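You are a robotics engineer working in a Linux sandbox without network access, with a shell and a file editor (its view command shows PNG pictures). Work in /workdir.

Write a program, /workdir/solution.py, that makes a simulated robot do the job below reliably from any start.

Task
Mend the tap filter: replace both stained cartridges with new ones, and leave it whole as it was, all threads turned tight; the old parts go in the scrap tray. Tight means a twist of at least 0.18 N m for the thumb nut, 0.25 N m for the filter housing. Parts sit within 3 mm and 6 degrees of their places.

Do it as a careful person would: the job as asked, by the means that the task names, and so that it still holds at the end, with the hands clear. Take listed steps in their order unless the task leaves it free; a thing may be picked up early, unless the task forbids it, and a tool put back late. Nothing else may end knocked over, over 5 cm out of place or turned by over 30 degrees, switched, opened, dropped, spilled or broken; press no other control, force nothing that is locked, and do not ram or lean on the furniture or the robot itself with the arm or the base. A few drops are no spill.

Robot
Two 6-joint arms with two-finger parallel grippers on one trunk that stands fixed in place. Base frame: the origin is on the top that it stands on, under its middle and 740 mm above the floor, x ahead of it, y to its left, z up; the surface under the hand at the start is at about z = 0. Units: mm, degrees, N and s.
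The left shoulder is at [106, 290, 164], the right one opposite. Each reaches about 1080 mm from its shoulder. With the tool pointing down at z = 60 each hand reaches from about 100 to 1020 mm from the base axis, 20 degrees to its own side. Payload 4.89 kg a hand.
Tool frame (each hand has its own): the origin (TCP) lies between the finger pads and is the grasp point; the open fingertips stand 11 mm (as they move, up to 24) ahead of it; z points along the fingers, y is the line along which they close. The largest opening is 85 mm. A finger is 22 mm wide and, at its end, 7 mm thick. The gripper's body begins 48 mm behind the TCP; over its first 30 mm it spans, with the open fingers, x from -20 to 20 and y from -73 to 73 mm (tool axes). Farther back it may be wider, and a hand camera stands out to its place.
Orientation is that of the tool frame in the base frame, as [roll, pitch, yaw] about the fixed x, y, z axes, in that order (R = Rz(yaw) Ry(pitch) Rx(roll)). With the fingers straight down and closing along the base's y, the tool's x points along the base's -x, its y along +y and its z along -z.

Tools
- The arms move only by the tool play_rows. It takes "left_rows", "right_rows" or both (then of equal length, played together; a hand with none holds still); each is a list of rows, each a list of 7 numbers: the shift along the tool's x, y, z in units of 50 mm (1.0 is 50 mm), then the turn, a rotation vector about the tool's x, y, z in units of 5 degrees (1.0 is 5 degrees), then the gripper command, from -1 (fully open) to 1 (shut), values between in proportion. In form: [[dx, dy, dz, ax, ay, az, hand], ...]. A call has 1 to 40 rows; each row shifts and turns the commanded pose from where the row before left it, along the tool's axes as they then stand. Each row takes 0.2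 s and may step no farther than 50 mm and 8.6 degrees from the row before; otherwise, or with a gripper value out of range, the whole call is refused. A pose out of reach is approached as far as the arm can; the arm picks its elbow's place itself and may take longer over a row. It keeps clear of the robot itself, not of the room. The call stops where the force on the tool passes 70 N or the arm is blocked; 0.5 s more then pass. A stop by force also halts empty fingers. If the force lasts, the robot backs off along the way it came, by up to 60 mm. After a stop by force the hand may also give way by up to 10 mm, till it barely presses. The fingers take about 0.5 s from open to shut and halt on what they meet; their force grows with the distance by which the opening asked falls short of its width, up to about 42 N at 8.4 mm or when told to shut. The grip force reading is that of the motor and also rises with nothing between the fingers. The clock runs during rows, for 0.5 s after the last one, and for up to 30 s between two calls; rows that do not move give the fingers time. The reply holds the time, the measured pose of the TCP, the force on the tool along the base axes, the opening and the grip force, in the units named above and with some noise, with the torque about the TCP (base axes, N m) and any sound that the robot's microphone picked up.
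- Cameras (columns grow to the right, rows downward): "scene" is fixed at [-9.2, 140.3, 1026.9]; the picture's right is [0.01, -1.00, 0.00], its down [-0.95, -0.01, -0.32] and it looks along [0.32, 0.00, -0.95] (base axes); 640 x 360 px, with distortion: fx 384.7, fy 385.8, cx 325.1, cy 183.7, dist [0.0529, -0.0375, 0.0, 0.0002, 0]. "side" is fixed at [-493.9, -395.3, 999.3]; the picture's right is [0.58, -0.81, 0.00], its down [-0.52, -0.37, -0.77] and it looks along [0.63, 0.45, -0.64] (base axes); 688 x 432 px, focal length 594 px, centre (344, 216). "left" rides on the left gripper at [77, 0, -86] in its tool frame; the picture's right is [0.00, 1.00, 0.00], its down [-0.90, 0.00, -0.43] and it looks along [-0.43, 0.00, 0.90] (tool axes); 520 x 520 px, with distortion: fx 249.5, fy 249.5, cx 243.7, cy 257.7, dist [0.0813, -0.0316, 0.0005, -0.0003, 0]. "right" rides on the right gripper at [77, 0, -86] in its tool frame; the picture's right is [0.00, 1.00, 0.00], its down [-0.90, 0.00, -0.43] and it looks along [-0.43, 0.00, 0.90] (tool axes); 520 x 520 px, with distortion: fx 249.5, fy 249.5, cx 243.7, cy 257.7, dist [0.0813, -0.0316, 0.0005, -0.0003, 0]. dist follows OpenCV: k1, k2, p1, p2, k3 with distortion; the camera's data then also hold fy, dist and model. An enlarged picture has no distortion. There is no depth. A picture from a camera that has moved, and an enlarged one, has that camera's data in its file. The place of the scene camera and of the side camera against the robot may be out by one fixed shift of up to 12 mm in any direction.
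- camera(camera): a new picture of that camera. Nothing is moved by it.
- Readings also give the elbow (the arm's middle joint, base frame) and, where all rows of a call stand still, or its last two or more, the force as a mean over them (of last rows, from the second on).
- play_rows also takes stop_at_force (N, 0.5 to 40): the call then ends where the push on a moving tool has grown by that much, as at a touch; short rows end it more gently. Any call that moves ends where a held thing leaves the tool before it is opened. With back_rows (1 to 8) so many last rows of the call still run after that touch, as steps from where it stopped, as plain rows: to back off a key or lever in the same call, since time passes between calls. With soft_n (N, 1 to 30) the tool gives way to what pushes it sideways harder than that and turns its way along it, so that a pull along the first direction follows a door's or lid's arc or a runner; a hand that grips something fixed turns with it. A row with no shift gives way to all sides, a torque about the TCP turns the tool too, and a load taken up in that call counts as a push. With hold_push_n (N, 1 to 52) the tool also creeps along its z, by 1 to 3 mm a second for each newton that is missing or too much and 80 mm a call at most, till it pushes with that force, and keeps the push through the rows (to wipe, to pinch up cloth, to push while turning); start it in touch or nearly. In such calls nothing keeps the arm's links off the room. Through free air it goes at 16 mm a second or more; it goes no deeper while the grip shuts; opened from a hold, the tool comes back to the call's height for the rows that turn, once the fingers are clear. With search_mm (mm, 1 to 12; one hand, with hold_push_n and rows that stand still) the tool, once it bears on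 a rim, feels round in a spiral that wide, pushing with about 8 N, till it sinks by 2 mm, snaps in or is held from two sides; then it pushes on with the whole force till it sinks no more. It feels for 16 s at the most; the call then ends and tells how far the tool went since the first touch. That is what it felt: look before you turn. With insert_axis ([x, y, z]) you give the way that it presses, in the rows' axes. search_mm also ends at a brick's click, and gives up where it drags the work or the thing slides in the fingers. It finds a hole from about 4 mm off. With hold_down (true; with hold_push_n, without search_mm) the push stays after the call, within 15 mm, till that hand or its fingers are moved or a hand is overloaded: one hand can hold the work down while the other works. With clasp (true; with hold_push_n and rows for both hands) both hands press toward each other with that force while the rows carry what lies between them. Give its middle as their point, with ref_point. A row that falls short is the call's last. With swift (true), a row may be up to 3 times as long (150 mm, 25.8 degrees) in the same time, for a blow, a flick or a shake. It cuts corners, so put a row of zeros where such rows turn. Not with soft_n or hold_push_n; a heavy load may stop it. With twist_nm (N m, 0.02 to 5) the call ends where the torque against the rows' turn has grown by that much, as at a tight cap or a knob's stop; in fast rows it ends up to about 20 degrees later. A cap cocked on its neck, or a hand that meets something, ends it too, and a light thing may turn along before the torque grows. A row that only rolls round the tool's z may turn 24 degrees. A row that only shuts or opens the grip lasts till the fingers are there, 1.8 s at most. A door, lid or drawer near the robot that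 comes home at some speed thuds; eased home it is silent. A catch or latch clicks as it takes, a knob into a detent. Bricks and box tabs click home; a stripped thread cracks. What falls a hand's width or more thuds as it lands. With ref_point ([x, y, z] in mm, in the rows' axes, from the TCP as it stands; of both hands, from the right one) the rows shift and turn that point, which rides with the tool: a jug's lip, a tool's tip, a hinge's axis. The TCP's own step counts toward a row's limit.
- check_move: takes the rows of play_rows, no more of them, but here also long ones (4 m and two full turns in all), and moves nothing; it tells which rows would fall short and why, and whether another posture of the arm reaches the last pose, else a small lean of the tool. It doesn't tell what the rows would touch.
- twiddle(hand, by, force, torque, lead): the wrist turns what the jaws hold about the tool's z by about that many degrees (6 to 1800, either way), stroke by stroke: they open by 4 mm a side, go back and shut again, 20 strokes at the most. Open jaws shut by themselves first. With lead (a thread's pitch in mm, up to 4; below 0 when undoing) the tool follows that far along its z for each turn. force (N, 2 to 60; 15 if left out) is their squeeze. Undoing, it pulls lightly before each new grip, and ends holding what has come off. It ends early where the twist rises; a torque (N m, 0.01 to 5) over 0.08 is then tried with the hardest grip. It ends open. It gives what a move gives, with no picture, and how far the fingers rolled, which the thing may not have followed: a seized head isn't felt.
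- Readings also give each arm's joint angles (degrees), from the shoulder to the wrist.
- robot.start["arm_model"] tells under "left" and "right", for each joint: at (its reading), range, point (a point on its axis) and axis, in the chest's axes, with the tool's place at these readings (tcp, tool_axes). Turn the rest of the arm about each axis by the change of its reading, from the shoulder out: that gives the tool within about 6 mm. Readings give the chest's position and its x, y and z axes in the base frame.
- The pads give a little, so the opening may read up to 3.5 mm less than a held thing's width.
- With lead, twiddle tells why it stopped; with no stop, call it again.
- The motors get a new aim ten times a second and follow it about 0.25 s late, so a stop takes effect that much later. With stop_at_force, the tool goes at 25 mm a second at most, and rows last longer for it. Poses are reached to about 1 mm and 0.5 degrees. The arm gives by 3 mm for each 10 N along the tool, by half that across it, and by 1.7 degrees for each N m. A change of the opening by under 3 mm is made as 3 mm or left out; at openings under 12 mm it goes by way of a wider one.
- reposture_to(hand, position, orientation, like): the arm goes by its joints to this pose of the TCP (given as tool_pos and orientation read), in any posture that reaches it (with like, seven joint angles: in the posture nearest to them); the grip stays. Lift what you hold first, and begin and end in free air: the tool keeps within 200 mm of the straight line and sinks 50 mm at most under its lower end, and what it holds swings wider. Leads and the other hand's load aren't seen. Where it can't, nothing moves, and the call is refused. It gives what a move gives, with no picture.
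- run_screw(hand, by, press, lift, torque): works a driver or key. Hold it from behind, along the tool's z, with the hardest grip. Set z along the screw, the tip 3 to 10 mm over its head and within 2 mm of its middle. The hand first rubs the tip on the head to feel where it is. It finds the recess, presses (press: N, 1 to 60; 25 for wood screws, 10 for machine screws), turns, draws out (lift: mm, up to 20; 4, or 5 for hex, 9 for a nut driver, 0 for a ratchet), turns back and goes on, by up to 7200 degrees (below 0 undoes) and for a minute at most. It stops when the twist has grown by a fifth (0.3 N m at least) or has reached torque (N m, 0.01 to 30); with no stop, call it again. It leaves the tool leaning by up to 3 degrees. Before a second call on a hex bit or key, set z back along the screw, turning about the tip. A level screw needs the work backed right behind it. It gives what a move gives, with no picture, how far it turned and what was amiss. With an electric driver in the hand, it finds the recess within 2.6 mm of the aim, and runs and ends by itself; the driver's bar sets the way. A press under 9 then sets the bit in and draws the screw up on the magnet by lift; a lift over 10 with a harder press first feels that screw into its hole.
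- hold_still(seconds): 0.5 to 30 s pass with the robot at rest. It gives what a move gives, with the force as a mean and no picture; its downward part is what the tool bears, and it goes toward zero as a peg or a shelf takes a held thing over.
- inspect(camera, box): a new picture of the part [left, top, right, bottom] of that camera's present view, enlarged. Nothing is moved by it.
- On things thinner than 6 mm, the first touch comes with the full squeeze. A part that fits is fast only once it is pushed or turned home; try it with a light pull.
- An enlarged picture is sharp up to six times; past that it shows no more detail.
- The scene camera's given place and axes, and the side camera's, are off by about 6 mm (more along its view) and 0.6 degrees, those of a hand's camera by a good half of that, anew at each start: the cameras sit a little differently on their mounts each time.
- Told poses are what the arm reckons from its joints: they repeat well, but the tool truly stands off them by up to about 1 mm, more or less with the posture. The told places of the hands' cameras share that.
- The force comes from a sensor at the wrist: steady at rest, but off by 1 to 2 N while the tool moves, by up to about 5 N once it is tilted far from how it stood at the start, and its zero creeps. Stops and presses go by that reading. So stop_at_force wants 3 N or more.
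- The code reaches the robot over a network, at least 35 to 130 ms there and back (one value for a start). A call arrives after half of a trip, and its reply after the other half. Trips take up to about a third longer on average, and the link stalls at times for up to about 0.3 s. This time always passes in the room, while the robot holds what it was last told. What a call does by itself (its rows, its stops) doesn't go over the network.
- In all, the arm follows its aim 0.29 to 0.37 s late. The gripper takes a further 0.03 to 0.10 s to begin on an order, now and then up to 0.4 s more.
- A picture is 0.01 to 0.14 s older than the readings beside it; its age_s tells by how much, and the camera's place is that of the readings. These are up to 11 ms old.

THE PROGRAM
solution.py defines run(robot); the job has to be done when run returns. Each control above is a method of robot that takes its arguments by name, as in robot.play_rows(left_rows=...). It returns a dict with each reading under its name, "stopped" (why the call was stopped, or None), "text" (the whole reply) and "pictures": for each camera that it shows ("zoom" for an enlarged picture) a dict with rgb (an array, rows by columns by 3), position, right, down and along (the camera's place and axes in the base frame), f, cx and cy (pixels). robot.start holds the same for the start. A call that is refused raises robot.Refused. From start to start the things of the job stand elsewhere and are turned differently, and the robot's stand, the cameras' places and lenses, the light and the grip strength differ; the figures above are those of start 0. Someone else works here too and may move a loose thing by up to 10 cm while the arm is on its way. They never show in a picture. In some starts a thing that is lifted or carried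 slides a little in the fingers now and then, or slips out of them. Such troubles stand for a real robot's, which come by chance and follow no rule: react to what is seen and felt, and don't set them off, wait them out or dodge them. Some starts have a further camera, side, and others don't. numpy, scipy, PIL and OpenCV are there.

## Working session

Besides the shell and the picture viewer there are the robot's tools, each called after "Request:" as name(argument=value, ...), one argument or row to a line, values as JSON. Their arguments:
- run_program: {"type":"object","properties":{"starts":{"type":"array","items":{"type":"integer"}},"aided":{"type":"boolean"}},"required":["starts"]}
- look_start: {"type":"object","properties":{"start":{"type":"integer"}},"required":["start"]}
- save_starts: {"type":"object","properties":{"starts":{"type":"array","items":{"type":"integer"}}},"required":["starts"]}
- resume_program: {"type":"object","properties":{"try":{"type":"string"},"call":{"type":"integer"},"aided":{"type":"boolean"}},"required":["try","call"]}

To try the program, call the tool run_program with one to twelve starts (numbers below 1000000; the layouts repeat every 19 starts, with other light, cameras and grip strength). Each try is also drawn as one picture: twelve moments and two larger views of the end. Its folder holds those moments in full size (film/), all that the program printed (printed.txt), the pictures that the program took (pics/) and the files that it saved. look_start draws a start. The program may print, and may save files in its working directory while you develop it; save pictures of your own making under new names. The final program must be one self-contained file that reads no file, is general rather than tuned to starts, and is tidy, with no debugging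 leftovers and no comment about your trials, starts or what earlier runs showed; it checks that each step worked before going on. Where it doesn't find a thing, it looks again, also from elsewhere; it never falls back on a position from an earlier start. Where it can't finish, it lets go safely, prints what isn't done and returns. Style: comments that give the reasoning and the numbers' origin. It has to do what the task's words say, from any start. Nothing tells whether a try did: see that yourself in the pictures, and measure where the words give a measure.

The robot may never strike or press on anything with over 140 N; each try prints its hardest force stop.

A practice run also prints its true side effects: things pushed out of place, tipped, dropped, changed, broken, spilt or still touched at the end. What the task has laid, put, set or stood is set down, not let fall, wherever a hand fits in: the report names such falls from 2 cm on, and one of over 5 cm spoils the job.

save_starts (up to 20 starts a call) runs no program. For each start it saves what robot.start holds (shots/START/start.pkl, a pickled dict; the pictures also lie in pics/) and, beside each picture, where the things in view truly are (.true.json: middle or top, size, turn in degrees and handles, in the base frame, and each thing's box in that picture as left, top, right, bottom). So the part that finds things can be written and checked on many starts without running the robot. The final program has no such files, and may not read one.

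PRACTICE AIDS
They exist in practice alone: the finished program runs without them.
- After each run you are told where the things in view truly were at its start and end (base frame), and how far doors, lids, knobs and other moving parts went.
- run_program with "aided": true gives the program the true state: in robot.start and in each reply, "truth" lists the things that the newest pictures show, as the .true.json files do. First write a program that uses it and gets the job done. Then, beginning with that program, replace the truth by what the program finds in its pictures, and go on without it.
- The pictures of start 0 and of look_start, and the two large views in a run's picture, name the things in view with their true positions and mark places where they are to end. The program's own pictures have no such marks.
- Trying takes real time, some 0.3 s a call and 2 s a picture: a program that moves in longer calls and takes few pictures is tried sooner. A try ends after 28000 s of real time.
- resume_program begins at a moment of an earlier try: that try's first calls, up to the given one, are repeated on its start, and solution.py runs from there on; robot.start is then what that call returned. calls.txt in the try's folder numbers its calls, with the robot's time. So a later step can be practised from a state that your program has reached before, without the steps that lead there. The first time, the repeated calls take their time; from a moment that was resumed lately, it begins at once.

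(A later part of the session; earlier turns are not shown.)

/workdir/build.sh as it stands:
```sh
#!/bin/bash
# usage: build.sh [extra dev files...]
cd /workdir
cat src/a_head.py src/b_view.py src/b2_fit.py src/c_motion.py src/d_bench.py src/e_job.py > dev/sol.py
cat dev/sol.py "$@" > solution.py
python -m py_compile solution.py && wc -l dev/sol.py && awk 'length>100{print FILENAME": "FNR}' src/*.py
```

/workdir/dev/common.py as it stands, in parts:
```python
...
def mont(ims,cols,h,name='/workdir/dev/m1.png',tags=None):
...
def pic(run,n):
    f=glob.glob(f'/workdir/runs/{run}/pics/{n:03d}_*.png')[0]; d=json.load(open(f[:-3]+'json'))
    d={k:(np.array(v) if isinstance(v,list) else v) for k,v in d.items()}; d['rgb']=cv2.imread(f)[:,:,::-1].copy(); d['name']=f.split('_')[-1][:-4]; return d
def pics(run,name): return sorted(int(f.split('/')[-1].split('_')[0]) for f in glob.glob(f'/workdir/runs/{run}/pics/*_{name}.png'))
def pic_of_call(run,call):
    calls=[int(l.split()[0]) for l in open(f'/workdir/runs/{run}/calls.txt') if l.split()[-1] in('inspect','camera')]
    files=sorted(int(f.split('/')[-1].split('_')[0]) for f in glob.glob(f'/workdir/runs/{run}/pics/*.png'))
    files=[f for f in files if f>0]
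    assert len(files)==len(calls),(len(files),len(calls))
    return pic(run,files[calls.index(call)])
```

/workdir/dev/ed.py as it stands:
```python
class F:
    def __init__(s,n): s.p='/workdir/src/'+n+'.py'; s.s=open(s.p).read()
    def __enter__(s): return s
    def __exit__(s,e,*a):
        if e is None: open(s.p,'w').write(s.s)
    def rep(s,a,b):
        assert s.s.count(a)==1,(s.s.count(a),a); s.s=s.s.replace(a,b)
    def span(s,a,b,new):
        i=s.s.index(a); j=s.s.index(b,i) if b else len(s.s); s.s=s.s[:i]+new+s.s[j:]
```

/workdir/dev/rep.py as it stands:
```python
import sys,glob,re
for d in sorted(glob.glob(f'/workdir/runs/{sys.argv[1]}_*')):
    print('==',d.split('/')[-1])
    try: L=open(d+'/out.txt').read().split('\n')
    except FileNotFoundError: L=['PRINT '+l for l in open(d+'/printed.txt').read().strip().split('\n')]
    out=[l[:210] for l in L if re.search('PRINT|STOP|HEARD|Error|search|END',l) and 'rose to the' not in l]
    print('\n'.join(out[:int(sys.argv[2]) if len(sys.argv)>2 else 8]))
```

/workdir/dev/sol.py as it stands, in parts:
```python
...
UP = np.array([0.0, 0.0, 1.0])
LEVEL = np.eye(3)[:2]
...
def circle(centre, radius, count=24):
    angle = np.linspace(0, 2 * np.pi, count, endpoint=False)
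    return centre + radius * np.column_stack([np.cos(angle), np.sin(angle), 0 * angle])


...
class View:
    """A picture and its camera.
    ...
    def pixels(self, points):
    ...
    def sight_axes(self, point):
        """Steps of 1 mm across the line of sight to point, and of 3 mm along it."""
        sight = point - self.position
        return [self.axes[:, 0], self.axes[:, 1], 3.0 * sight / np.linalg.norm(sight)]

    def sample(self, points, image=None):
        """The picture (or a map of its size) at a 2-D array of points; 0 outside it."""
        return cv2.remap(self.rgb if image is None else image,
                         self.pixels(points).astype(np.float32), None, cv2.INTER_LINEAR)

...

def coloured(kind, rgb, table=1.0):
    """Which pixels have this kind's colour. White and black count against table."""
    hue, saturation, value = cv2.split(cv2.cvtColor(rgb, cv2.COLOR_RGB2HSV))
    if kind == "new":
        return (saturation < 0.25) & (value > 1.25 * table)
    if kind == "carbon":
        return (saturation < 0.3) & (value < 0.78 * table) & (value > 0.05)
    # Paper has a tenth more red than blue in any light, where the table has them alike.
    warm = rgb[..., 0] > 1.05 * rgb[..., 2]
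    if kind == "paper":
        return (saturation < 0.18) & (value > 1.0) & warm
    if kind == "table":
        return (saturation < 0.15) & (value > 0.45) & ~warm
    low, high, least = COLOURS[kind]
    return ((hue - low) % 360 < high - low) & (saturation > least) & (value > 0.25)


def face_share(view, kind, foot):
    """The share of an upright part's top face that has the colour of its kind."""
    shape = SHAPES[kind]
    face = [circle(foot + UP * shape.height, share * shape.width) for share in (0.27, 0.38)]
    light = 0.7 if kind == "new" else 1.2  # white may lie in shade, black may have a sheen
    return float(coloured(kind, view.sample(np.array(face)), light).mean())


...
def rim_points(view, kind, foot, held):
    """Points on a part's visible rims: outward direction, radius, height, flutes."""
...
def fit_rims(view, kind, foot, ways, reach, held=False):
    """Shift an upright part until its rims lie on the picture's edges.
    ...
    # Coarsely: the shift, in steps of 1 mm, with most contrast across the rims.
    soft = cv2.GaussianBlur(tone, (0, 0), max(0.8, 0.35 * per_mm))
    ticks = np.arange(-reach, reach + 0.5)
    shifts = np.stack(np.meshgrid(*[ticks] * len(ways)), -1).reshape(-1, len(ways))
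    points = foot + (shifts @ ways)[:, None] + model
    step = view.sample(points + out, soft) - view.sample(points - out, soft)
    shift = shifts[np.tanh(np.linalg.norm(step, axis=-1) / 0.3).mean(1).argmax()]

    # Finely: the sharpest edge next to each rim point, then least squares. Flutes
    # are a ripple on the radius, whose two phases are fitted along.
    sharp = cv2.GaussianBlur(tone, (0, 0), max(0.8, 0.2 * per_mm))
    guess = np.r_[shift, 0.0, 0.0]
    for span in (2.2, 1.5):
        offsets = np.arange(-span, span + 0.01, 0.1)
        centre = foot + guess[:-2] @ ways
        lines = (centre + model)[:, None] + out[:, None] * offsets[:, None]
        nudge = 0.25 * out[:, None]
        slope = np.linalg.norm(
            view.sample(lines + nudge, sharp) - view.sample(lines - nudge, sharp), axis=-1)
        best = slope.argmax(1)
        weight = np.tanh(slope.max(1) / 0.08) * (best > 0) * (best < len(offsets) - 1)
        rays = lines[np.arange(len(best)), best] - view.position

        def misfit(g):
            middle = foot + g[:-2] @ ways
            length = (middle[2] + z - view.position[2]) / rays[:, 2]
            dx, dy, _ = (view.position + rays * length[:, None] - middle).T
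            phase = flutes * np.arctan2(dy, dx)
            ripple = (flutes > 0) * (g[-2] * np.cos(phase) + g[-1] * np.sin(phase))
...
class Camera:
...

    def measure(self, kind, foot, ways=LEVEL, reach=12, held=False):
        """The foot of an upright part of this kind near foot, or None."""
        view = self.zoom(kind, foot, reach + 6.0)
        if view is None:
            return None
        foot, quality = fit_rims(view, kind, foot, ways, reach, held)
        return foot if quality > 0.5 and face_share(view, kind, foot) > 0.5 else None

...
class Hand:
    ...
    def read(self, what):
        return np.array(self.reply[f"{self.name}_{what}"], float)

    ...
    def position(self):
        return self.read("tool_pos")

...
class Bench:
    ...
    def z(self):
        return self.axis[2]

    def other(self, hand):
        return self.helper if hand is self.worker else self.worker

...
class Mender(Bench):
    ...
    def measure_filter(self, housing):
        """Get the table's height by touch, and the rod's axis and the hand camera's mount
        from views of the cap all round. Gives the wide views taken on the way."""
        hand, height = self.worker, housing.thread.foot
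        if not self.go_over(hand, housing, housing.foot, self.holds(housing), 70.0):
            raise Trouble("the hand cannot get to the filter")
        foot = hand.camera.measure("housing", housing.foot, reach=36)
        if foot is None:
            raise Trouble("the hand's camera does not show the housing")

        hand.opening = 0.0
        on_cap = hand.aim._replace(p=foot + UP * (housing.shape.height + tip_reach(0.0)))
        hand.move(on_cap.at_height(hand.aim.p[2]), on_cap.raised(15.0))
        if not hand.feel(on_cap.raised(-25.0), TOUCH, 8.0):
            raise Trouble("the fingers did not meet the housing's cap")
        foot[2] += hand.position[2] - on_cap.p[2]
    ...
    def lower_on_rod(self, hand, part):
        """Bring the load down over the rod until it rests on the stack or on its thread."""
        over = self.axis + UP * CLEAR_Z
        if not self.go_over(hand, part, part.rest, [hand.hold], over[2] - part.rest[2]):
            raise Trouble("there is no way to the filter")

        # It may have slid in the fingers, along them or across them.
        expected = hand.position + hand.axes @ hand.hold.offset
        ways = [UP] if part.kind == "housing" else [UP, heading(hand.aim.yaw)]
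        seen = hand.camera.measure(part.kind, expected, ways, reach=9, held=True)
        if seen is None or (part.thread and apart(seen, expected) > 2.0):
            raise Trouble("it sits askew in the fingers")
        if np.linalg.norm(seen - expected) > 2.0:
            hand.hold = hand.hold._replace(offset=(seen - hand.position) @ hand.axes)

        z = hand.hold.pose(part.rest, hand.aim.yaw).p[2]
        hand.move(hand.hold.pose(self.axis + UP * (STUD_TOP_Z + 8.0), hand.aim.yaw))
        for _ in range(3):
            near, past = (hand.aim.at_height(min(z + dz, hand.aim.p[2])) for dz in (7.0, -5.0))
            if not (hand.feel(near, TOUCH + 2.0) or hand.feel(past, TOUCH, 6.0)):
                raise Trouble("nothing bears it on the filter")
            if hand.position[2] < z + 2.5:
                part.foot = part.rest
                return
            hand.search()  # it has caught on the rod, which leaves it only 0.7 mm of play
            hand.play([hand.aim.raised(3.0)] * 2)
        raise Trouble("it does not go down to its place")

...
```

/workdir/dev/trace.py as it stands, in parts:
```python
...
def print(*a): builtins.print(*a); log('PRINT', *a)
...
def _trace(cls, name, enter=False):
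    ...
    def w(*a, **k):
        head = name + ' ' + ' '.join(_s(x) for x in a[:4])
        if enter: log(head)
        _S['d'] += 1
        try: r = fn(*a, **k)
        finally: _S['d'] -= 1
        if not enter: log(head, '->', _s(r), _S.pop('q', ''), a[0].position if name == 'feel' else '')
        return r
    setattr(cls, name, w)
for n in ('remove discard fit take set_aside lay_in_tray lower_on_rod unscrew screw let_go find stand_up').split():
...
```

Request:
run_program(
  starts=[19,22,32,34,35,23,6,11],
)

```text
start 19: the program ran to its end; ended at 19 s after 18 calls; force stops 0; side effects: none; picture: runs/015_start19/film.png
truly, at the start (base frame, mm): bowl seal middle [219.0, 102.0, 31.0], turned -94.0 degrees; sediment cartridge middle [113.0, 87.0, 2.0], turned 104.0 degrees; carbon cartridge middle [219.0, 102.0, 69.0], turned -94.0 degrees; sediment cartridge middle [135.0, -195.0, 2.0], turned 90.0 degrees; resin cartridge middle [219.0, 102.0, 103.0], turned -94.0 degrees; thumb nut middle [219.0, 102.0, 119.0], turned -94.0 degrees; filter housing middle [219.0, 102.0, 86.0], turned -94.0 degrees; stained cartridge middle [219.0, 102.0, 52.0], turned -94.0 degrees; stained cartridge middle [219.0, 102.0, 86.0], turned -94.0 degrees; scrap top [314.0, -93.0, -3.0], turned 61.0 degrees; leaflet middle [567.0, 207.0, 126.0], turned -100.0 degrees; scrap tray middle [314.0, -93.0, 7.0], turned 61.0 degrees
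truly, at the end (base frame, mm): bowl seal middle [219.0, 102.0, 31.0], turned -94.0 degrees; sediment cartridge middle [113.0, 87.0, 2.0], turned 104.0 degrees; carbon cartridge middle [219.0, 102.0, 69.0], turned -94.0 degrees; sediment cartridge middle [135.0, -195.0, 2.0], turned 90.0 degrees; resin cartridge middle [219.0, 102.0, 103.0], turned -94.0 degrees; thumb nut middle [219.0, 102.0, 119.0], turned -94.0 degrees; filter housing middle [219.0, 102.0, 86.0], turned -94.0 degrees; stained cartridge middle [219.0, 102.0, 52.0], turned -94.0 degrees; stained cartridge middle [219.0, 102.0, 86.0], turned -94.0 degrees; scrap top [314.0, -93.0, -3.0], turned 61.0 degrees; scrap tray middle [314.0, -93.0, 7.0], turned 61.0 degrees; leaflet middle [567.0, 207.0, 126.0], turned -100.0 degrees
Stopped: the hand's camera does not show the housing. Not done: open the filter; take the stained cartridges out; stack the cartridges; tighten the nut; tighten the housing; see the old cartridges lie in the tray.

start 22: the program ran to its end; ended at 21 s after 17 calls; force stops 0; side effects: none; picture: runs/015_start22/film.png
truly, at the start (base frame, mm): bowl seal middle [286.0, 161.0, 30.0], turned -120.0 degrees; sediment cartridge middle [127.0, 184.0, 0.0], turned 169.0 degrees; carbon cartridge middle [286.0, 161.0, 67.0], turned -120.0 degrees; sediment cartridge middle [150.0, 43.0, 0.0], turned 91.0 degrees; resin cartridge middle [286.0, 161.0, 101.0], turned -120.0 degrees; thumb nut middle [286.0, 161.0, 117.0], turned -120.0 degrees; filter housing middle [286.0, 161.0, 84.0], turned -120.0 degrees; stained cartridge middle [286.0, 161.0, 50.0], turned -120.0 degrees; stained cartridge middle [286.0, 161.0, 84.0], turned -120.0 degrees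; scrap top [233.0, -140.0, -4.0], turned 2.0 degrees; leaflet middle [527.0, 144.0, 124.0], turned -136.0 degrees
truly, at the end (base frame, mm): bowl seal middle [286.0, 161.0, 30.0], turned -120.0 degrees; sediment cartridge middle [127.0, 184.0, 0.0], turned 169.0 degrees; carbon cartridge middle [286.0, 161.0, 67.0], turned -120.0 degrees; sediment cartridge middle [150.0, 43.0, 0.0], turned 91.0 degrees; resin cartridge middle [286.0, 161.0, 101.0], turned -120.0 degrees; thumb nut middle [286.0, 161.0, 117.0], turned -120.0 degrees; filter housing middle [286.0, 161.0, 84.0], turned -120.0 degrees; stained cartridge middle [286.0, 161.0, 50.0], turned -120.0 degrees; stained cartridge middle [286.0, 161.0, 84.0], turned -120.0 degrees; scrap top [233.0, -140.0, -4.0], turned 2.0 degrees; leaflet middle [527.0, 144.0, 124.0], turned -136.0 degrees; scrap tray middle [233.0, -140.0, 6.0], turned 2.0 degrees
Stopped: the hand's camera does not show the housing. Not done: open the filter; take the stained cartridges out; stack the cartridges; tighten the nut; tighten the housing; see the old cartridges lie in the tray.

start 32: the program ran to its end; ended at 742 s after 425 calls; force stops 0; side effects: none; picture: runs/015_start32/film.png
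truly, at the start (base frame, mm): sediment cartridge middle [-11.0, -126.0, 5.0], turned -7.0 degrees; carbon cartridge middle [101.0, -118.0, 72.0], turned 121.0 degrees; sediment cartridge middle [209.0, -62.0, 5.0], turned -21.0 degrees; resin cartridge middle [101.0, -118.0, 106.0], turned 121.0 degrees; filter housing middle [101.0, -118.0, 89.0], turned 121.0 degrees; stained cartridge middle [101.0, -118.0, 55.0], turned 121.0 degrees; stained cartridge middle [101.0, -118.0, 89.0], turned 121.0 degrees; scrap top [215.0, 169.0, 1.0], turned 149.0 degrees
truly, at the end (base frame, mm): bowl seal middle [101.0, -118.0, 35.0], turned 121.0 degrees; sediment cartridge middle [101.0, -118.0, 55.0], turned -27.0 degrees; carbon cartridge middle [101.0, -117.0, 72.0], turned 131.0 degrees; sediment cartridge middle [101.0, -119.0, 89.0], turned -21.0 degrees; resin cartridge middle [102.0, -118.0, 106.0], turned 120.0 degrees; thumb nut middle [101.0, -118.0, 122.0], turned -94.0 degrees; filter housing middle [101.0, -118.0, 89.0], turned -48.0 degrees; stained cartridge middle [193.0, 184.0, 9.0], turned 51.0 degrees; stained cartridge middle [245.0, 149.0, 9.0], turned 152.0 degrees; scrap top [215.0, 169.0, 1.0], turned 149.0 degrees
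The nut is tightened to 0.3 N m.
The housing is tightened to 0.4 N m.
The filter is mended, and the old cartridges lie in the tray.

start 34: the program ran to its end; ended at 488 s after 308 calls; force stops 0; side effects: none; picture: runs/015_start34/film.png
truly, at the start (base frame, mm): bowl seal middle [295.0, 204.0, 35.0], turned -81.0 degrees; sediment cartridge middle [86.0, 11.0, 5.0], turned 165.0 degrees; carbon cartridge middle [295.0, 204.0, 72.0], turned -81.0 degrees; sediment cartridge middle [384.0, 70.0, 5.0], turned 65.0 degrees; resin cartridge middle [295.0, 204.0, 106.0], turned -81.0 degrees; filter housing middle [295.0, 204.0, 89.0], turned -81.0 degrees; stained cartridge middle [295.0, 204.0, 55.0], turned -81.0 degrees; stained cartridge middle [295.0, 204.0, 89.0], turned -81.0 degrees; scrap top [445.0, -59.0, 1.0], turned -48.0 degrees; scrap tray middle [445.0, -59.0, 11.0], turned -48.0 degrees; leaflet middle [553.0, 331.0, 130.0], turned -94.0 degrees
truly, at the end (base frame, mm): bowl seal middle [295.0, 204.0, 35.0], turned -81.0 degrees; sediment cartridge middle [86.0, 11.0, 5.0], turned 165.0 degrees; carbon cartridge middle [229.0, 11.0, 5.0], turned -80.0 degrees; sediment cartridge middle [384.0, 70.0, 5.0], turned 65.0 degrees; resin cartridge middle [291.0, 71.0, 5.0], turned -91.0 degrees; thumb nut middle [368.0, 313.0, 4.0], turned 69.0 degrees; filter housing middle [161.0, 133.0, 49.0], turned 113.0 degrees; stained cartridge middle [427.0, -37.0, 9.0], turned -121.0 degrees; stained cartridge middle [462.0, -79.0, 9.0], turned -122.0 degrees; scrap top [445.0, -59.0, 1.0], turned -48.0 degrees; scrap tray middle [445.0, -59.0, 11.0], turned -48.0 degrees; leaflet middle [553.0, 331.0, 130.0], turned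 -94.0 degrees
Trouble with the new cartridge: it is not between the fingers
Trouble with the new cartridge: it is not between the fingers
Trouble with the new cartridge: it is not between the fingers
Trouble with the new cartridge: it is not between the fingers
Trouble with the new cartridge: it is not between the fingers
Trouble with the new cartridge: it is not between the fingers
Stopped: gave up on the new cartridge. Not done: stack the cartridges; tighten the nut; tighten the housing; see the old cartridges lie in the tray.

start 35: the program ran to its end; ended at 780 s after 434 calls; force stops 0; side effects: none; picture: runs/015_start35/film.png
truly, at the start (base frame, mm): bowl seal middle [212.0, 96.0, 31.0], turned -103.0 degrees; sediment cartridge middle [291.0, 32.0, 1.0], turned -84.0 degrees; carbon cartridge middle [212.0, 96.0, 68.0], turned -103.0 degrees; sediment cartridge middle [81.0, -40.0, 1.0], turned -21.0 degrees; resin cartridge middle [212.0, 96.0, 102.0], turned -103.0 degrees; filter housing middle [212.0, 96.0, 85.0], turned -103.0 degrees; stained cartridge middle [212.0, 96.0, 51.0], turned -103.0 degrees; stained cartridge middle [212.0, 96.0, 85.0], turned -103.0 degrees; scrap top [230.0, -95.0, -3.0], turned -94.0 degrees; leaflet middle [461.0, -69.0, 126.0], turned -98.0 degrees
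truly, at the end (base frame, mm): bowl seal middle [212.0, 96.0, 31.0], turned -103.0 degrees; sediment cartridge middle [212.0, 96.0, 85.0], turned -83.0 degrees; carbon cartridge middle [212.0, 96.0, 68.0], turned -103.0 degrees; sediment cartridge middle [212.0, 96.0, 51.0], turned -21.0 degrees; resin cartridge middle [212.0, 96.0, 102.0], turned -105.0 degrees; filter housing middle [212.0, 96.0, 85.0], turned -4.0 degrees; stained cartridge middle [234.0, -65.0, 5.0], turned -113.0 degrees; stained cartridge middle [226.0, -122.0, 5.0], turned 176.0 degrees; scrap top [231.0, -95.0, -3.0], turned -94.0 degrees; leaflet middle [461.0, -69.0, 126.0], turned -98.0 degrees
Trouble with the new cartridge: it is not where it was last seen
The nut is tightened to 0.3 N m.
The housing is tightened to 0.4 N m.
The filter is mended, and the old cartridges lie in the tray.

start 23: the program ran to its end; ended at 572 s after 377 calls; force stops 0; side effects: none; picture: runs/015_start23/film.png
truly, at the start (base frame, mm): bowl seal middle [284.0, 240.0, 38.0], turned -82.0 degrees; sediment cartridge middle [165.0, 186.0, 8.0], turned 118.0 degrees; carbon cartridge middle [284.0, 240.0, 75.0], turned -82.0 degrees; sediment cartridge middle [284.0, 113.0, 8.0], turned -119.0 degrees; resin cartridge middle [284.0, 240.0, 109.0], turned -82.0 degrees; filter housing middle [284.0, 240.0, 92.0], turned -82.0 degrees; stained cartridge middle [284.0, 240.0, 58.0], turned -82.0 degrees; stained cartridge middle [284.0, 240.0, 92.0], turned -82.0 degrees; scrap top [177.0, -51.0, 4.0], turned -142.0 degrees; leaflet middle [505.0, 363.0, 132.0], turned -91.0 degrees
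truly, at the end (base frame, mm): bowl seal middle [284.0, 240.0, 38.0], turned -82.0 degrees; sediment cartridge middle [165.0, 186.0, 8.0], turned 118.0 degrees; carbon cartridge middle [332.0, -85.0, 8.0], turned -82.0 degrees; sediment cartridge middle [285.0, 110.0, 8.0], turned -119.0 degrees; resin cartridge middle [538.0, 35.0, 8.0], turned -112.0 degrees; thumb nut middle [195.0, 107.0, 7.0], turned 80.0 degrees; filter housing middle [397.0, 36.0, 52.0], turned 71.0 degrees; stained cartridge middle [200.0, -33.0, 12.0], turned -51.0 degrees; stained cartridge middle [153.0, -67.0, 12.0], turned -83.0 degrees; scrap top [177.0, -51.0, 4.0], turned -142.0 degrees; scrap tray middle [177.0, -51.0, 14.0], turned -142.0 degrees; leaflet middle [505.0, 363.0, 132.0], turned -91.0 degrees
Trouble with the new cartridge: it sits askew in the fingers
Trouble with the new cartridge: it sits askew in the fingers
Trouble with the new cartridge: it sits askew in the fingers
Trouble with the new cartridge: it sits askew in the fingers
Trouble with the new cartridge: it sits askew in the fingers
Trouble with the new cartridge: it sits askew in the fingers
Stopped: gave up on the new cartridge. Not done: stack the cartridges; tighten the nut; tighten the housing; see the old cartridges lie in the tray.

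start 6: the program ran to its end; ended at 19 s after 18 calls; force stops 0; side effects: none; picture: runs/015_start6/film.png
truly, at the start (base frame, mm): bowl seal middle [271.0, 163.0, 33.0], turned -105.0 degrees; sediment cartridge middle [188.0, -5.0, 4.0], turned -115.0 degrees; carbon cartridge middle [271.0, 163.0, 70.0], turned -105.0 degrees; sediment cartridge middle [418.0, 116.0, 4.0], turned 73.0 degrees; resin cartridge middle [271.0, 163.0, 104.0], turned -105.0 degrees; filter housing middle [271.0, 163.0, 87.0], turned -105.0 degrees; stained cartridge middle [271.0, 163.0, 54.0], turned -105.0 degrees; stained cartridge middle [271.0, 163.0, 87.0], turned -105.0 degrees; scrap top [137.0, -157.0, -1.0], turned 106.0 degrees; leaflet middle [586.0, 105.0, 128.0], turned -99.0 degrees
truly, at the end (base frame, mm): bowl seal middle [271.0, 163.0, 33.0], turned -105.0 degrees; sediment cartridge middle [188.0, -5.0, 4.0], turned -115.0 degrees; carbon cartridge middle [271.0, 163.0, 70.0], turned -105.0 degrees; sediment cartridge middle [418.0, 116.0, 4.0], turned 73.0 degrees; resin cartridge middle [271.0, 163.0, 104.0], turned -105.0 degrees; filter housing middle [271.0, 163.0, 87.0], turned -105.0 degrees; stained cartridge middle [271.0, 163.0, 54.0], turned -105.0 degrees; stained cartridge middle [271.0, 163.0, 87.0], turned -105.0 degrees; scrap top [137.0, -157.0, -1.0], turned 106.0 degrees; leaflet middle [586.0, 105.0, 128.0], turned -99.0 degrees; scrap tray middle [137.0, -157.0, 9.0], turned 106.0 degrees
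Stopped: the hand's camera does not show the housing. Not done: open the filter; take the stained cartridges out; stack the cartridges; tighten the nut; tighten the housing; see the old cartridges lie in the tray.

start 11: the program ran to its end; ended at 772 s after 420 calls; force stops 0; side effects: none; picture: runs/015_start11/film.png
truly, at the start (base frame, mm): bowl seal middle [343.0, 130.0, 29.0], turned -98.0 degrees; sediment cartridge middle [333.0, -2.0, 0.0], turned -63.0 degrees; carbon cartridge middle [343.0, 130.0, 67.0], turned -98.0 degrees; sediment cartridge middle [257.0, -31.0, 0.0], turned -112.0 degrees; resin cartridge middle [343.0, 130.0, 101.0], turned -98.0 degrees; filter housing middle [343.0, 130.0, 83.0], turned -98.0 degrees; stained cartridge middle [343.0, 130.0, 50.0], turned -98.0 degrees; stained cartridge middle [343.0, 130.0, 84.0], turned -98.0 degrees; scrap top [181.0, 157.0, -5.0], turned 112.0 degrees; leaflet middle [559.0, 0.0, 124.0], turned -103.0 degrees
truly, at the end (base frame, mm): bowl seal middle [343.0, 130.0, 29.0], turned -98.0 degrees; sediment cartridge middle [344.0, 130.0, 50.0], turned -62.0 degrees; carbon cartridge middle [344.0, 130.0, 67.0], turned -93.0 degrees; sediment cartridge middle [344.0, 130.0, 84.0], turned -113.0 degrees; resin cartridge middle [343.0, 130.0, 101.0], turned -98.0 degrees; filter housing middle [343.0, 130.0, 83.0], turned 79.0 degrees; stained cartridge middle [173.0, 182.0, 4.0], turned 39.0 degrees; stained cartridge middle [191.0, 131.0, 4.0], turned -138.0 degrees; scrap top [181.0, 157.0, -5.0], turned 112.0 degrees; leaflet middle [559.0, 0.0, 124.0], turned -103.0 degrees
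Trouble with the new cartridge: it does not sit where it was put
The nut is tightened to 0.3 N m.
The housing is tightened to 0.4 N m.
The filter is mended, and the old cartridges lie in the tray.
```

```bash
cd /workdir && python dev/rep.py 015
```

```text
== 015_start11
  418.5  PRINT Trouble with the new cartridge: it does not sit where it was put
  652.5    PRINT The nut is tightened to 0.3 N m.
  759.4    PRINT The housing is tightened to 0.4 N m.
  769.0  PRINT The filter is mended, and the old cartridges lie in the tray.
  771.9  END cpu 16.638656594
== 015_start19
   16.8  PRINT Stopped: the hand's camera does not show the housing. Not done: open the filter; take the stained cartridges out; stack the cartridges; tighten the nut; tighten the housing; see the old cartridge
   19.0  END cpu 3.610826072
== 015_start22
   18.2  PRINT Stopped: the hand's camera does not show the housing. Not done: open the filter; take the stained cartridges out; stack the cartridges; tighten the nut; tighten the housing; see the old cartridge
   20.7  END cpu 3.633902957
== 015_start23
  388.0  PRINT Trouble with the new cartridge: it sits askew in the fingers
  421.3  PRINT Trouble with the new cartridge: it sits askew in the fingers
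  455.1  PRINT Trouble with the new cartridge: it sits askew in the fingers
  487.9  PRINT Trouble with the new cartridge: it sits askew in the fingers
  522.5  PRINT Trouble with the new cartridge: it sits askew in the fingers
  556.4  PRINT Trouble with the new cartridge: it sits askew in the fingers
  556.4  PRINT Stopped: gave up on the new cartridge. Not done: stack the cartridges; tighten the nut; tighten the housing; see the old cartridges lie in the tray.
  572.3  END cpu 14.796290002
== 015_start32
  633.2    PRINT The nut is tightened to 0.3 N m.
  730.1    PRINT The housing is tightened to 0.4 N m.
  739.4  PRINT The filter is mended, and the old cartridges lie in the tray.
  742.0  END cpu 14.468935411
== 015_start34
  382.2  PRINT Trouble with the new cartridge: it is not between the fingers
  400.6  PRINT Trouble with the new cartridge: it is not between the fingers
  420.8  PRINT Trouble with the new cartridge: it is not between the fingers
  440.2  PRINT Trouble with the new cartridge: it is not between the fingers
  459.8  PRINT Trouble with the new cartridge: it is not between the fingers
  478.2  PRINT Trouble with the new cartridge: it is not between the fingers
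  478.2  PRINT Stopped: gave up on the new cartridge. Not done: stack the cartridges; tighten the nut; tighten the housing; see the old cartridges lie in the tray.
  488.0  END cpu 12.526219192
== 015_start35
  446.7  PRINT Trouble with the new cartridge: it is not where it was last seen
  550.6     STOP play_rows stopped in row 2 (right hand): it sank and bears again, or is held from two sides; the commanded pose is now the measured one
  550.6    search right -> None  
  659.0    PRINT The nut is tightened to 0.3 N m.
  768.8    PRINT The housing is tightened to 0.4 N m.
  777.3  PRINT The filter is mended, and the old cartridges lie in the tray.
  780.1  END cpu 14.805088632
== 015_start6
   17.1  PRINT Stopped: the hand's camera does not show the housing. Not done: open the filter; take the stained cartridges out; stack the cartridges; tighten the nut; tighten the housing; see the old cartridge
   19.4  END cpu 3.329790396
```

```bash
cd /workdir && for s in 19 22 6; do grep "measure\|travel" runs/015_start$s/out.txt | tail -3 | cut -c1-200; done; grep -h "None" runs/015_start{23,34,11,35}/out.txt | grep measure | grep -v "None  $" | cut -c1-200; grep -B6 -A4 "search right" runs/015_start35/out.txt | cut -c1-330
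```

```text
   11.6  travel  left ([465.7 311.3 400. ] y184 t0) -> True  
   16.8  travel  right ([216.4  95.2 209.6] y195 t0) -> True  
   16.8  measure right housing [216.4  95.2  40. ] -> None d=[-6.5  2.5  0. ] q=0.44 face=1.00 ways=2 held=False call=16 
   13.1  travel  left ([320.1 870.3 400. ] y255 t0) -> True  
   18.2  travel  right ([294.9 152.3 209.6] y195 t0) -> True  
   18.2  measure right housing [294.9 152.3  40. ] -> None d=[-15.    4.6   0. ] q=0.39 face=0.96 ways=2 held=False call=15 
   11.0  travel  left ([562.2 285.3 400. ] y180 t0) -> True  
   17.1  travel  right ([267.8 156.8 209.6] y195 t0) -> True  
   17.1  measure right housing [267.8 156.8  40. ] -> None d=[-5.2  8.6  0. ] q=0.48 face=1.00 ways=2 held=False call=16 
  388.0    measure right new [283.8 239.7 153.3] [[0. 0. 1.],[0.8 0.6 0. ]] -> None d=[0.4 0.3 0.5] q=0.86 face=0.35 ways=2 held=True call=239 
  405.0   measure right new [283.9 240.5  49.9] -> None d=[ 0.2 -1.8  0. ] q=0.38 face=0.44 ways=2 held=False call=252 
  421.3    measure right new [283.5 241.  153.2] [[0. 0. 1.],[0.8 0.6 0. ]] -> None d=[-0.  -0.   0.3] q=0.88 face=0.27 ways=2 held=True call=264 
  438.3   measure right new [283.9 240.5  49.9] -> None d=[ 0.3 -1.7  0. ] q=0.36 face=0.40 ways=2 held=False call=277 
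  455.1    measure right new [284.3 240.6 152.4] [[0. 0. 1.],[0.8 0.6 0. ]] -> None d=[0.1 0.  0.5] q=0.86 face=0.33 ways=2 held=True call=290 
  469.9   measure right new [283.9 240.5  49.9] -> None d=[ 0.3 -1.7  0. ] q=0.38 face=0.44 ways=2 held=False call=301 
  487.9    measure right new [283.9 240.3 152.8] [[0. 0. 1.],[0.8 0.6 0. ]] -> None d=[-0.2 -0.1  1.1] q=0.85 face=0.27 ways=2 held=True call=315 
  506.0   measure right new [283.9 240.5  49.9] -> None d=[ 0.4 -1.5  0. ] q=0.38 face=0.44 ways=2 held=False call=329 
  522.5    measure right new [283.7 240.4 152.3] [[0. 0. 1.],[0.8 0.6 0. ]] -> None d=[0.6 0.4 0.9] q=0.88 face=0.40 ways=2 held=True call=341 
  538.4   measure right new [283.9 240.5  49.9] -> None d=[ 0.1 -1.8  0. ] q=0.38 face=0.33 ways=2 held=False call=353 
  556.4    measure right new [284.3 239.9 153.4] [[0. 0. 1.],[0.8 0.6 0. ]] -> None d=[0.4 0.3 0.4] q=0.88 face=0.27 ways=2 held=True call=367 
  382.2    measure right new [384.3  70.7  -3.3] -> None d=[-0.  -0.2  0. ] q=1.00 face=0.00 ways=2 held=True call=242 
  392.3   measure right new [295.  204.6  46.7] -> None d=[ 5.9 -6.8  0. ] q=0.27 face=0.00 ways=2 held=False call=247 
  400.6    measure right new [384.2  70.7  -3.3] -> None d=[ 0.1 -0.1  0. ] q=0.99 face=0.00 ways=2 held=True call=254 
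  411.0   measure right new [295.  204.6  46.7] -> None d=[ 5.7 -6.6  0. ] q=0.28 face=0.00 ways=2 held=False call=259 
  420.8    measure right new [384.2  70.8  -3.3] -> None d=[ 0.2 -0.1  0. ] q=1.00 face=0.00 ways=2 held=True call=267 
  430.8   measure right new [295.  204.6  46.7] -> None d=[ 5.6 -6.5  0. ] q=0.27 face=0.00 ways=2 held=False call=272 
  440.2    measure right new [384.1  70.6  -3.3] -> None d=[0.3 0.1 0. ] q=0.98 face=0.06 ways=2 held=True call=280 
  450.3   measure right new [295.  204.6  46.7] -> None d=[ 5.8 -6.5  0. ] q=0.29 face=0.00 ways=2 held=False call=285 
  459.8    measure right new [384.2  70.7  -3.3] -> None d=[ 0.  -0.2  0. ] q=0.98 face=0.00 ways=2 held=True call=293 
  469.8   measure right new [295.  204.6  46.7] -> None d=[ 5.7 -6.5  0. ] q=0.29 face=0.00 ways=2 held=False call=298 
  478.2    measure right new [384.3  70.8  -3.3] -> None d=[ 0.1 -0.3  0. ] q=0.99 face=0.00 ways=2 held=True call=305 
  418.5   measure right new [343.6 129.6  41.4] -> None d=[-0.5  0.6  0. ] q=0.32 face=0.92 ways=2 held=False call=245 
  422.8   measure right new [343.6 129.6  41.4] -> None d=[-0.6  0.4  0. ] q=0.27 face=0.94 ways=2 held=False call=250 
  422.8   measure right new [317.5 185.   -5.6] -> None d=[  0.1 -12.3   0. ] q=0.23 face=0.96 ways=2 held=False call=251 
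  422.8   measure right new [305.   82.5  -5.6] -> None d=[9.6 1.  0. ] q=0.29 face=0.81 ways=2 held=False call=252 
  446.7    measure right new [292.5  31.9  -6.6] -> None d=[-16.7  16.4   0. ] q=0.14 face=0.83 ways=2 held=False call=274 
  455.0   measure right new [213.5  95.9  77.4] -> None d=[4.9 0.9 0. ] q=0.45 face=0.02 ways=2 held=False call=279 
  541.2    travel  right ([213.5  95.9 174.6] y144 t0) -> True  
  541.2    measure right nut [213.5  95.8 145.8] [[0. 0. 1.],[-0.8  0.6  0. ]] -> [212.8  96.3 145. ] d=[-0.7  0.5 -0.8] q=0.92 face=1.00 ways=2 held=True call=339 
  544.4    feel right ([213.5  95.9 154.1] y144 t0) 6.00 -> False  [213.3  95.9 153.7]
  546.2    feel right ([213.5  95.9 142.1] y144 t0) 4.00 6.00 -> True  [213.7  95.6 149.8]
  550.6     TEXT ['the right tool went since the first touch: [0.0, -0.2, -0.2]', 'stopped in row 2 (right hand): it sank and bears again, or is held from two sides; the commanded pose is now the measured one']
  550.6     STOP play_rows stopped in row 2 (right hand): it sank and bears again, or is held from two sides; the commanded pose is now the measured one
  550.6    search right -> None  
  552.6    feel right ([214.   95.3 149.9] y144 t0) 6.00 -> False  [213.9  95.3 149.8]
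  554.2    feel right ([214.   95.3 142.1] y144 t0) 4.00 6.00 -> True  [214.1  95.3 146.9]
  554.2   screw  right nut
  554.2    roll_range  right -> [73.93,403.93]  
```

```bash
cd /workdir/dev && cat > t18.py <<'EOF'
from sol import *
from common import *
P=[('015_start19',16),('015_start22',15),('015_start6',16),('015_start23',239),('015_start34',242),('015_start11',245),('015_start35',274),('015_start23',252)]
ims=[pic_of_call(*p)['rgb'] for p in P]
mont(ims,4,380,tags=P)
for r in ('015_start23','015_start34'):
    for n in pics(r,'right')[:8]:
        p=pic(r,n); print(r,n,np.round(p['position']),np.median(p['rgb'][:300],(0,1)))
EOF
python t18.py; grep -h "calibrate\|feel" ../runs/015_start35/out.txt | head -3 | cut -c1-200; grep -B4 "does not sit" ../runs/015_start11/out.txt | cut -c1-200
```

```text
015_start23 0 [-120.  -64. 1100.] [94. 92. 80.]
015_start23 3 [ 437. -282.  416.] [102. 107. 102.]
015_start23 28 [267. 315. 275.] [126. 132. 131.]
015_start23 47 [362. 239. 375.] [102. 107. 104.]
015_start23 51 [248. 175. 375.] [103. 109. 107.]
015_start23 56 [247. 306. 376.] [127. 132. 132.]
015_start23 58 [247. 306. 376.] [112. 117. 116.]
015_start23 59 [247. 306. 376.] [113. 117. 117.]
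015_start34 0 [ 141.  104. 1104.] [88. 88. 78.]
015_start34 3 [312.   7. 437.] [90. 89. 85.]
015_start34 31 [273. 274. 272.] [109. 110. 105.]
015_start34 50 [366. 196. 372.] [97. 96. 91.]
015_start34 55 [249. 135. 372.] [102. 101.  97.]
015_start34 60 [253. 266. 372.] [114. 115. 110.]
015_start34 62 [253. 266. 372.] [110. 111. 106.]
015_start34 63 [253. 266. 372.] [113. 113. 108.]
   24.4  feel right ([212.   91.4 143.2] y195 t0) 4.00 8.00 -> True  [212.9  91.5 161.6]
   54.4  calibrate right [,,] [212.   91.4  33.4] -> [213.5  95.9  33.4] d=[-1.   1.6  4.2] q=0.99 face=1.00 ways=3 held=False call=49 
   64.5    feel right ([213.5  95.9 133.1] y120 t0) 5.00 -> False  [213.6  95.8 133.6]
  404.7    measure right new [343.7 129.3 144.9] [[0. 0. 1.],[-0.7  0.7  0. ]] -> [343.3 129.7 144.8] d=[-0.4  0.4 -0.1] q=0.90 face=1.00 ways=2 held=True call=238 
  412.2    feel right ([347.9 125.3  76.6] y135 t30) 6.00 -> False  [348.1 125.6  76.7]
  414.7    feel right ([347.9 125.3  64.6] y135 t30) 4.00 6.00 -> True  [348.3 125.4  70.3]
  418.5   measure right new [343.6 129.6  41.4] -> None d=[-0.5  0.6  0. ] q=0.32 face=0.92 ways=2 held=False call=245 
  418.5  PRINT Trouble with the new cartridge: it does not sit where it was put
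```

View /workdir/dev/m1.png

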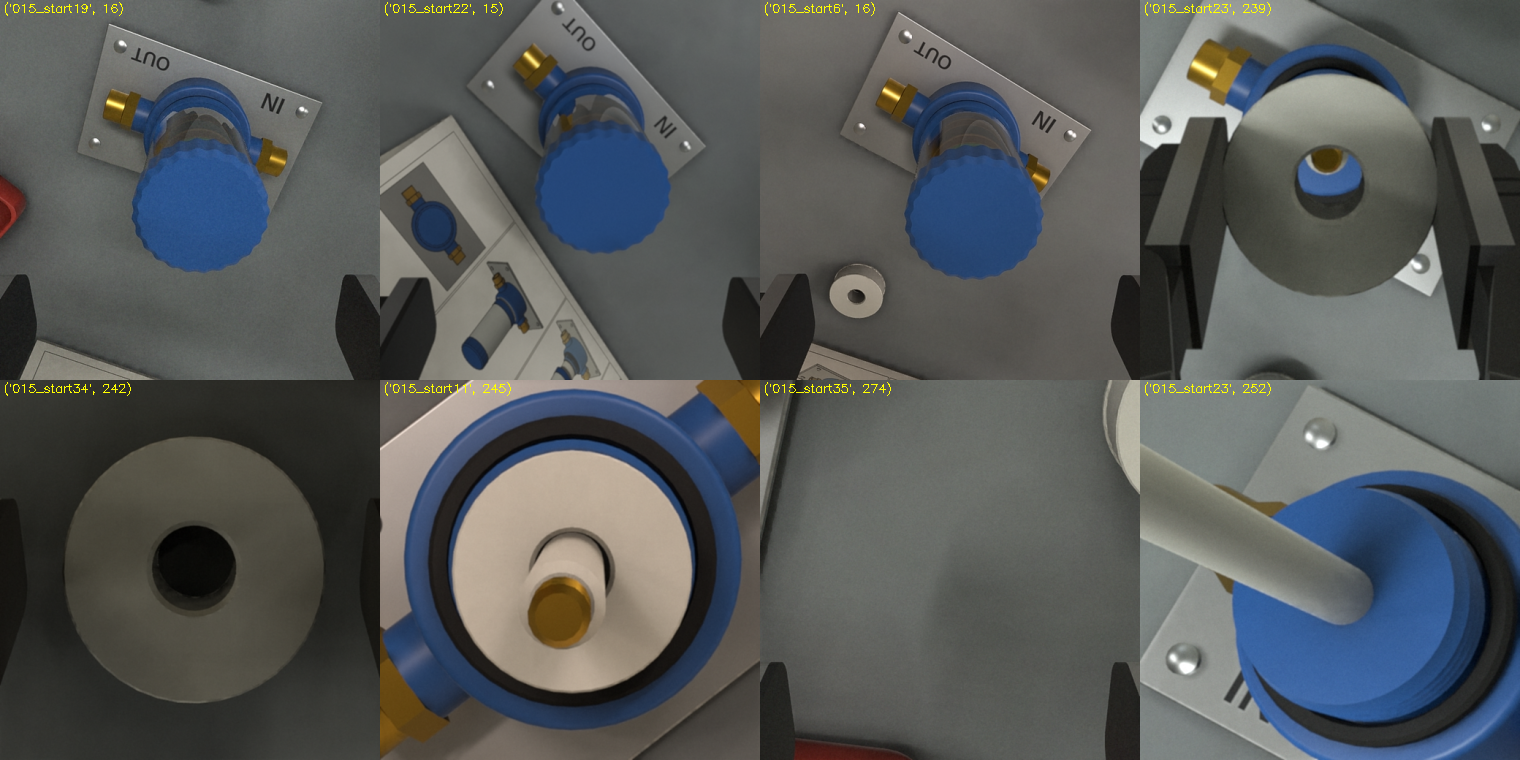

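```bash
cd /workdir/dev && cat > t21.py <<'EOF'
from sol import *
from common import *
np.set_printoptions(precision=2,suppress=True)
p=pic_of_call('015_start11',245); v=View(p,np.zeros(6),np.array([125,115,110.]))
f=np.array([343.6,129.6,41.4])
a,q=fit_rims(v,'new',f,LEVEL,10); print(a-f,q)
b,q=fit_rims(v,'new',a,v.sight_axes(a),3); print(b-f,q)
ims=[]
for c in (a,b):
    im=p['rgb'].copy(); out,r,z,_=rim_points(v,'new',c,False)
    for u in v.pixels(c+out*r[:,None]+UP*z[:,None]): cv2.circle(im,tuple(np.int_(u)),1,(255,0,0),-1)
    ims.append(im)
mont(ims,2,520)
EOF
python t21.py; cd ..; grep -h "measure" runs/015_start*/out.txt | grep -v "> None" | sed -E 's/.*measure (\w+) (\w+).* q=([0-9.]+) face=([0-9.]+).*held=(\w+).*/\1 \2 \5 \3 \4/' | sed 's/left/hand/;s/right/hand/' | sort | awk '{k=$1" "$2" "$3; if(!(k in m)){m[k]=$4;f[k]=$5}; if($5<f[k])f[k]=$5; n[k]++} END{for(k in m) print k,n[k],"minq",m[k],"minface",f[k]}' | sort
```

```text
[-1.46 -5.62  0.  ] 0.2673511207103729
[-2.04 -4.64  9.47] 0.7700157761573792
550.6 STOP play_rows 1 minq stopped minface in
550.6 TEXT ['the 1 minq hand minface tool
hand carbon False 21 minq 0.71 minface 0.69
hand carbon True 6 minq 0.79 minface 1.00
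hand housing False 21 minq 0.59 minface 1.00
hand housing True 6 minq 0.83 minface 1.00
hand new False 50 minq 0.66 minface 0.88
hand new True 18 minq 0.77 minface 0.52
hand nut False 16 minq 0.73 minface 1.00
hand nut True 6 minq 0.81 minface 1.00
hand resin False 21 minq 0.67 minface 1.00
hand resin True 6 minq 0.76 minface 1.00
hand stained False 30 minq 0.54 minface 0.92
scene housing False 8 minq 0.83 minface 1.00
scene new False 1 minq 0.70 minface 0.92
```

View /workdir/dev/m1.png

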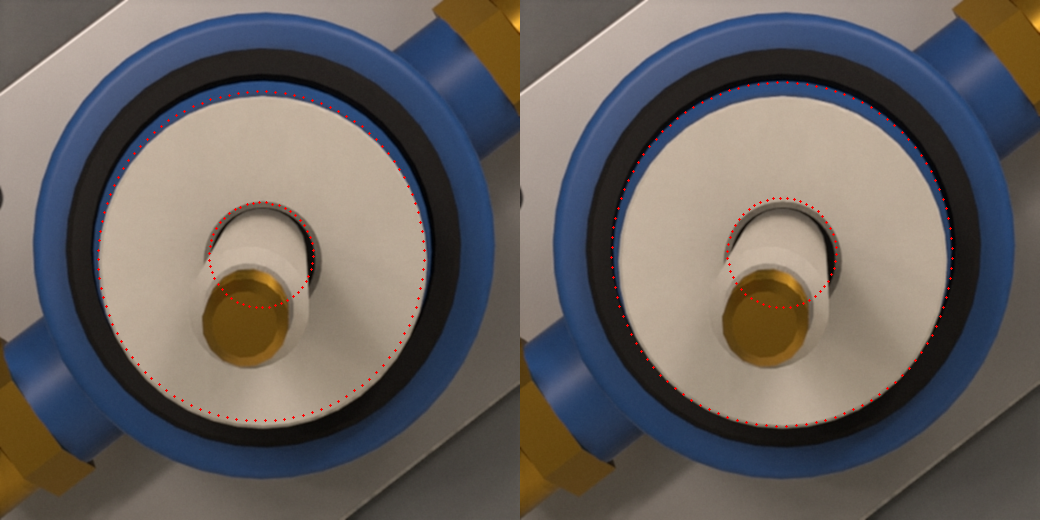

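```bash
cd /workdir && python - <<'EOF'
import sys; sys.path.insert(0,'dev')
from ed import F
with F('b_view') as f:
    f.span("def coloured(","    # Paper has a tenth",'''def coloured(kind, rgb, table=None):
    """Which pixels have this kind's colour.

    White and black count against table, the brightness around them. Without that
    they may have any that deep shade gives the one and sheen the other.
    """
    hue, saturation, value = cv2.split(cv2.cvtColor(rgb, cv2.COLOR_RGB2HSV))
    white, black = (0.35, 0.95) if table is None else (1.25 * table, 0.78 * table)
    if kind == "new":
        return (saturation < 0.25) & (value > white)
    if kind == "carbon":
        return (saturation < 0.3) & (value < black) & (value > 0.05)
''')
    f.span("    light = 0.7 if","\n\nCELL",'''    return float(coloured(kind, view.sample(np.array(face))).mean())
''')
with F('b2_fit') as f:
    f.rep('''    # Finely: the sharpest edge next to each rim point, then least squares. Flutes
    # are a ripple on the radius, whose two phases are fitted along.
''','''    # Finely: the sharpest edge next to each rim point that has the part's colour on the
    # side of its face, then least squares. Flutes are a ripple on the radius, whose two
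    # phases are fitted along.
    onto_face = 0.7 * out * np.where(radius < 10.0, 1.0, -1.0)[:, None]
''')
    f.rep('''        best = slope.argmax(1)
''','''        own = coloured(kind, view.sample(lines + onto_face[:, None]))
        best = (slope * np.where(own, 1.0, 0.3)).argmax(1)
''')
    f.rep("reach=12, held=False):","reach=12, held=False, least=0.45):")
    f.rep('''near foot, or None."""''','''near foot; None unless the share least
        of its rims lies on edges and its face has its colour."""''')
    f.rep("quality > 0.5 and face","quality > least and face")
with F('e_job') as f:
    f.rep('''        foot = hand.camera.measure("housing", housing.foot, reach=36)
''','''        # Its height may still be 10 mm out, so that its rim fits only roughly.
        foot = hand.camera.measure("housing", housing.foot, reach=36, least=0.2)
''')
    f.rep("if hand.position[2] < z + 2.5:","if hand.position[2] < z + 3.5:  # a thread may bite a turn higher up")
s=open('dev/trace.py').read()
s=s.replace("    return r\n_st =","    _FITS.append(dict(call=_S.get('n'),kind=kind,foot=np.array(foot),ways=np.array(ways),reach=reach,held=held,position=view.position,axes=view.axes,grey=view.picture['rgb'].mean((0,1))/view.rgb.mean((0,1)),res=r)); pickle.dump(_FITS,open('fits.pkl','wb'))\n    return r\n_st =")
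open('dev/trace.py','w').write(s)
EOF
./build.sh dev/trace.py; cd dev; python t21.py; cd ..; grep -A60 " screw  right nut" runs/015_start11/out.txt | cut -c1-250 | head -36
```

```text
1538 dev/sol.py
[-0.91 -5.96  0.  ] 0.7822975516319275
[-1.01 -5.82  2.18] 0.7965519428253174
  547.9   screw  right nut
  547.9    roll_range  right -> [65.19,395.19]  
  652.5    TEXT ['fingers rolled: 221.0', 'strokes: 4', 'stopped: the twist at the wrist rose to the torque asked for']
  652.5    STOP twiddle the twist at the wrist rose to the torque asked for
  652.5    PRINT The nut is tightened to 0.3 N m.
  655.9   measure right nut [343.6 129.6 109.4] -> [343.4 129.7 109.4] d=[-0.2  0.1  0. ] q=0.87 face=1.00 ways=2 held=False call=370 
  655.9  tray [181.2 161.  111.1]
  655.9  fit  housing
  655.9   take  right housing [hold0]
  660.3    travel  left ([510.3 680.1 400. ] y225 t0) -> True  
  664.0    travel  right ([402.9 297.4 150.6] y234 t0) -> True  
  664.0    measure right housing [402.9 297.4  -8.6] -> [402.9 297.7  -8.6] d=[0.  0.4 0. ] q=0.98 face=1.00 ways=2 held=False call=376 
  670.3    feel right ([402.9 297.7  91.1] y234 t0) 5.00 -> False  [403.  298.4  91. ]
  670.3    measure right housing [402.9 297.7  -8.6] -> [402.9 297.6  -8.6] d=[-0.  -0.2  0. ] q=0.90 face=1.00 ways=2 held=True call=380 
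  675.2   lower_on_rod  right housing
  680.9    travel  right ([343.6 129.6 244.1] y234 t0) -> True  
  680.9    measure right housing [343.1 129.4 144.3] [[0. 0. 1.]] -> [343.1 129.4 144.5] d=[0.  0.  0.2] q=0.91 face=1.00 ways=1 held=True call=387 
  687.2    feel right ([343.6 129.6 144.1] y234 t0) 6.00 -> False  [343.3 130.1 144.4]
  689.2    feel right ([343.6 129.6 132.1] y234 t0) 4.00 6.00 -> True  [343.2 129.3 137.6]
  689.2   screw  right housing
  689.2    roll_range  right -> [65.19,395.19]  
  759.4    TEXT ['fingers rolled: 221.0', 'strokes: 4', 'stopped: the twist at the wrist rose to the torque asked for']
  759.4    STOP twiddle the twist at the wrist rose to the torque asked for
  759.4    PRINT The housing is tightened to 0.4 N m.
  762.7   measure right housing [343.6 129.6  31.4] -> [343.6 129.9  31.4] d=[-0.   0.3  0. ] q=1.00 face=1.00 ways=2 held=False call=414 
  769.0  travel  right ([ 510.3 -159.9  400. ] y195 t0) -> True  
  769.0  tray [180.9 160.4 110.6]
  769.0  PRINT The filter is mended, and the old cartridges lie in the tray.
  769.0  let_go 
  771.9  END cpu 16.638656594
```

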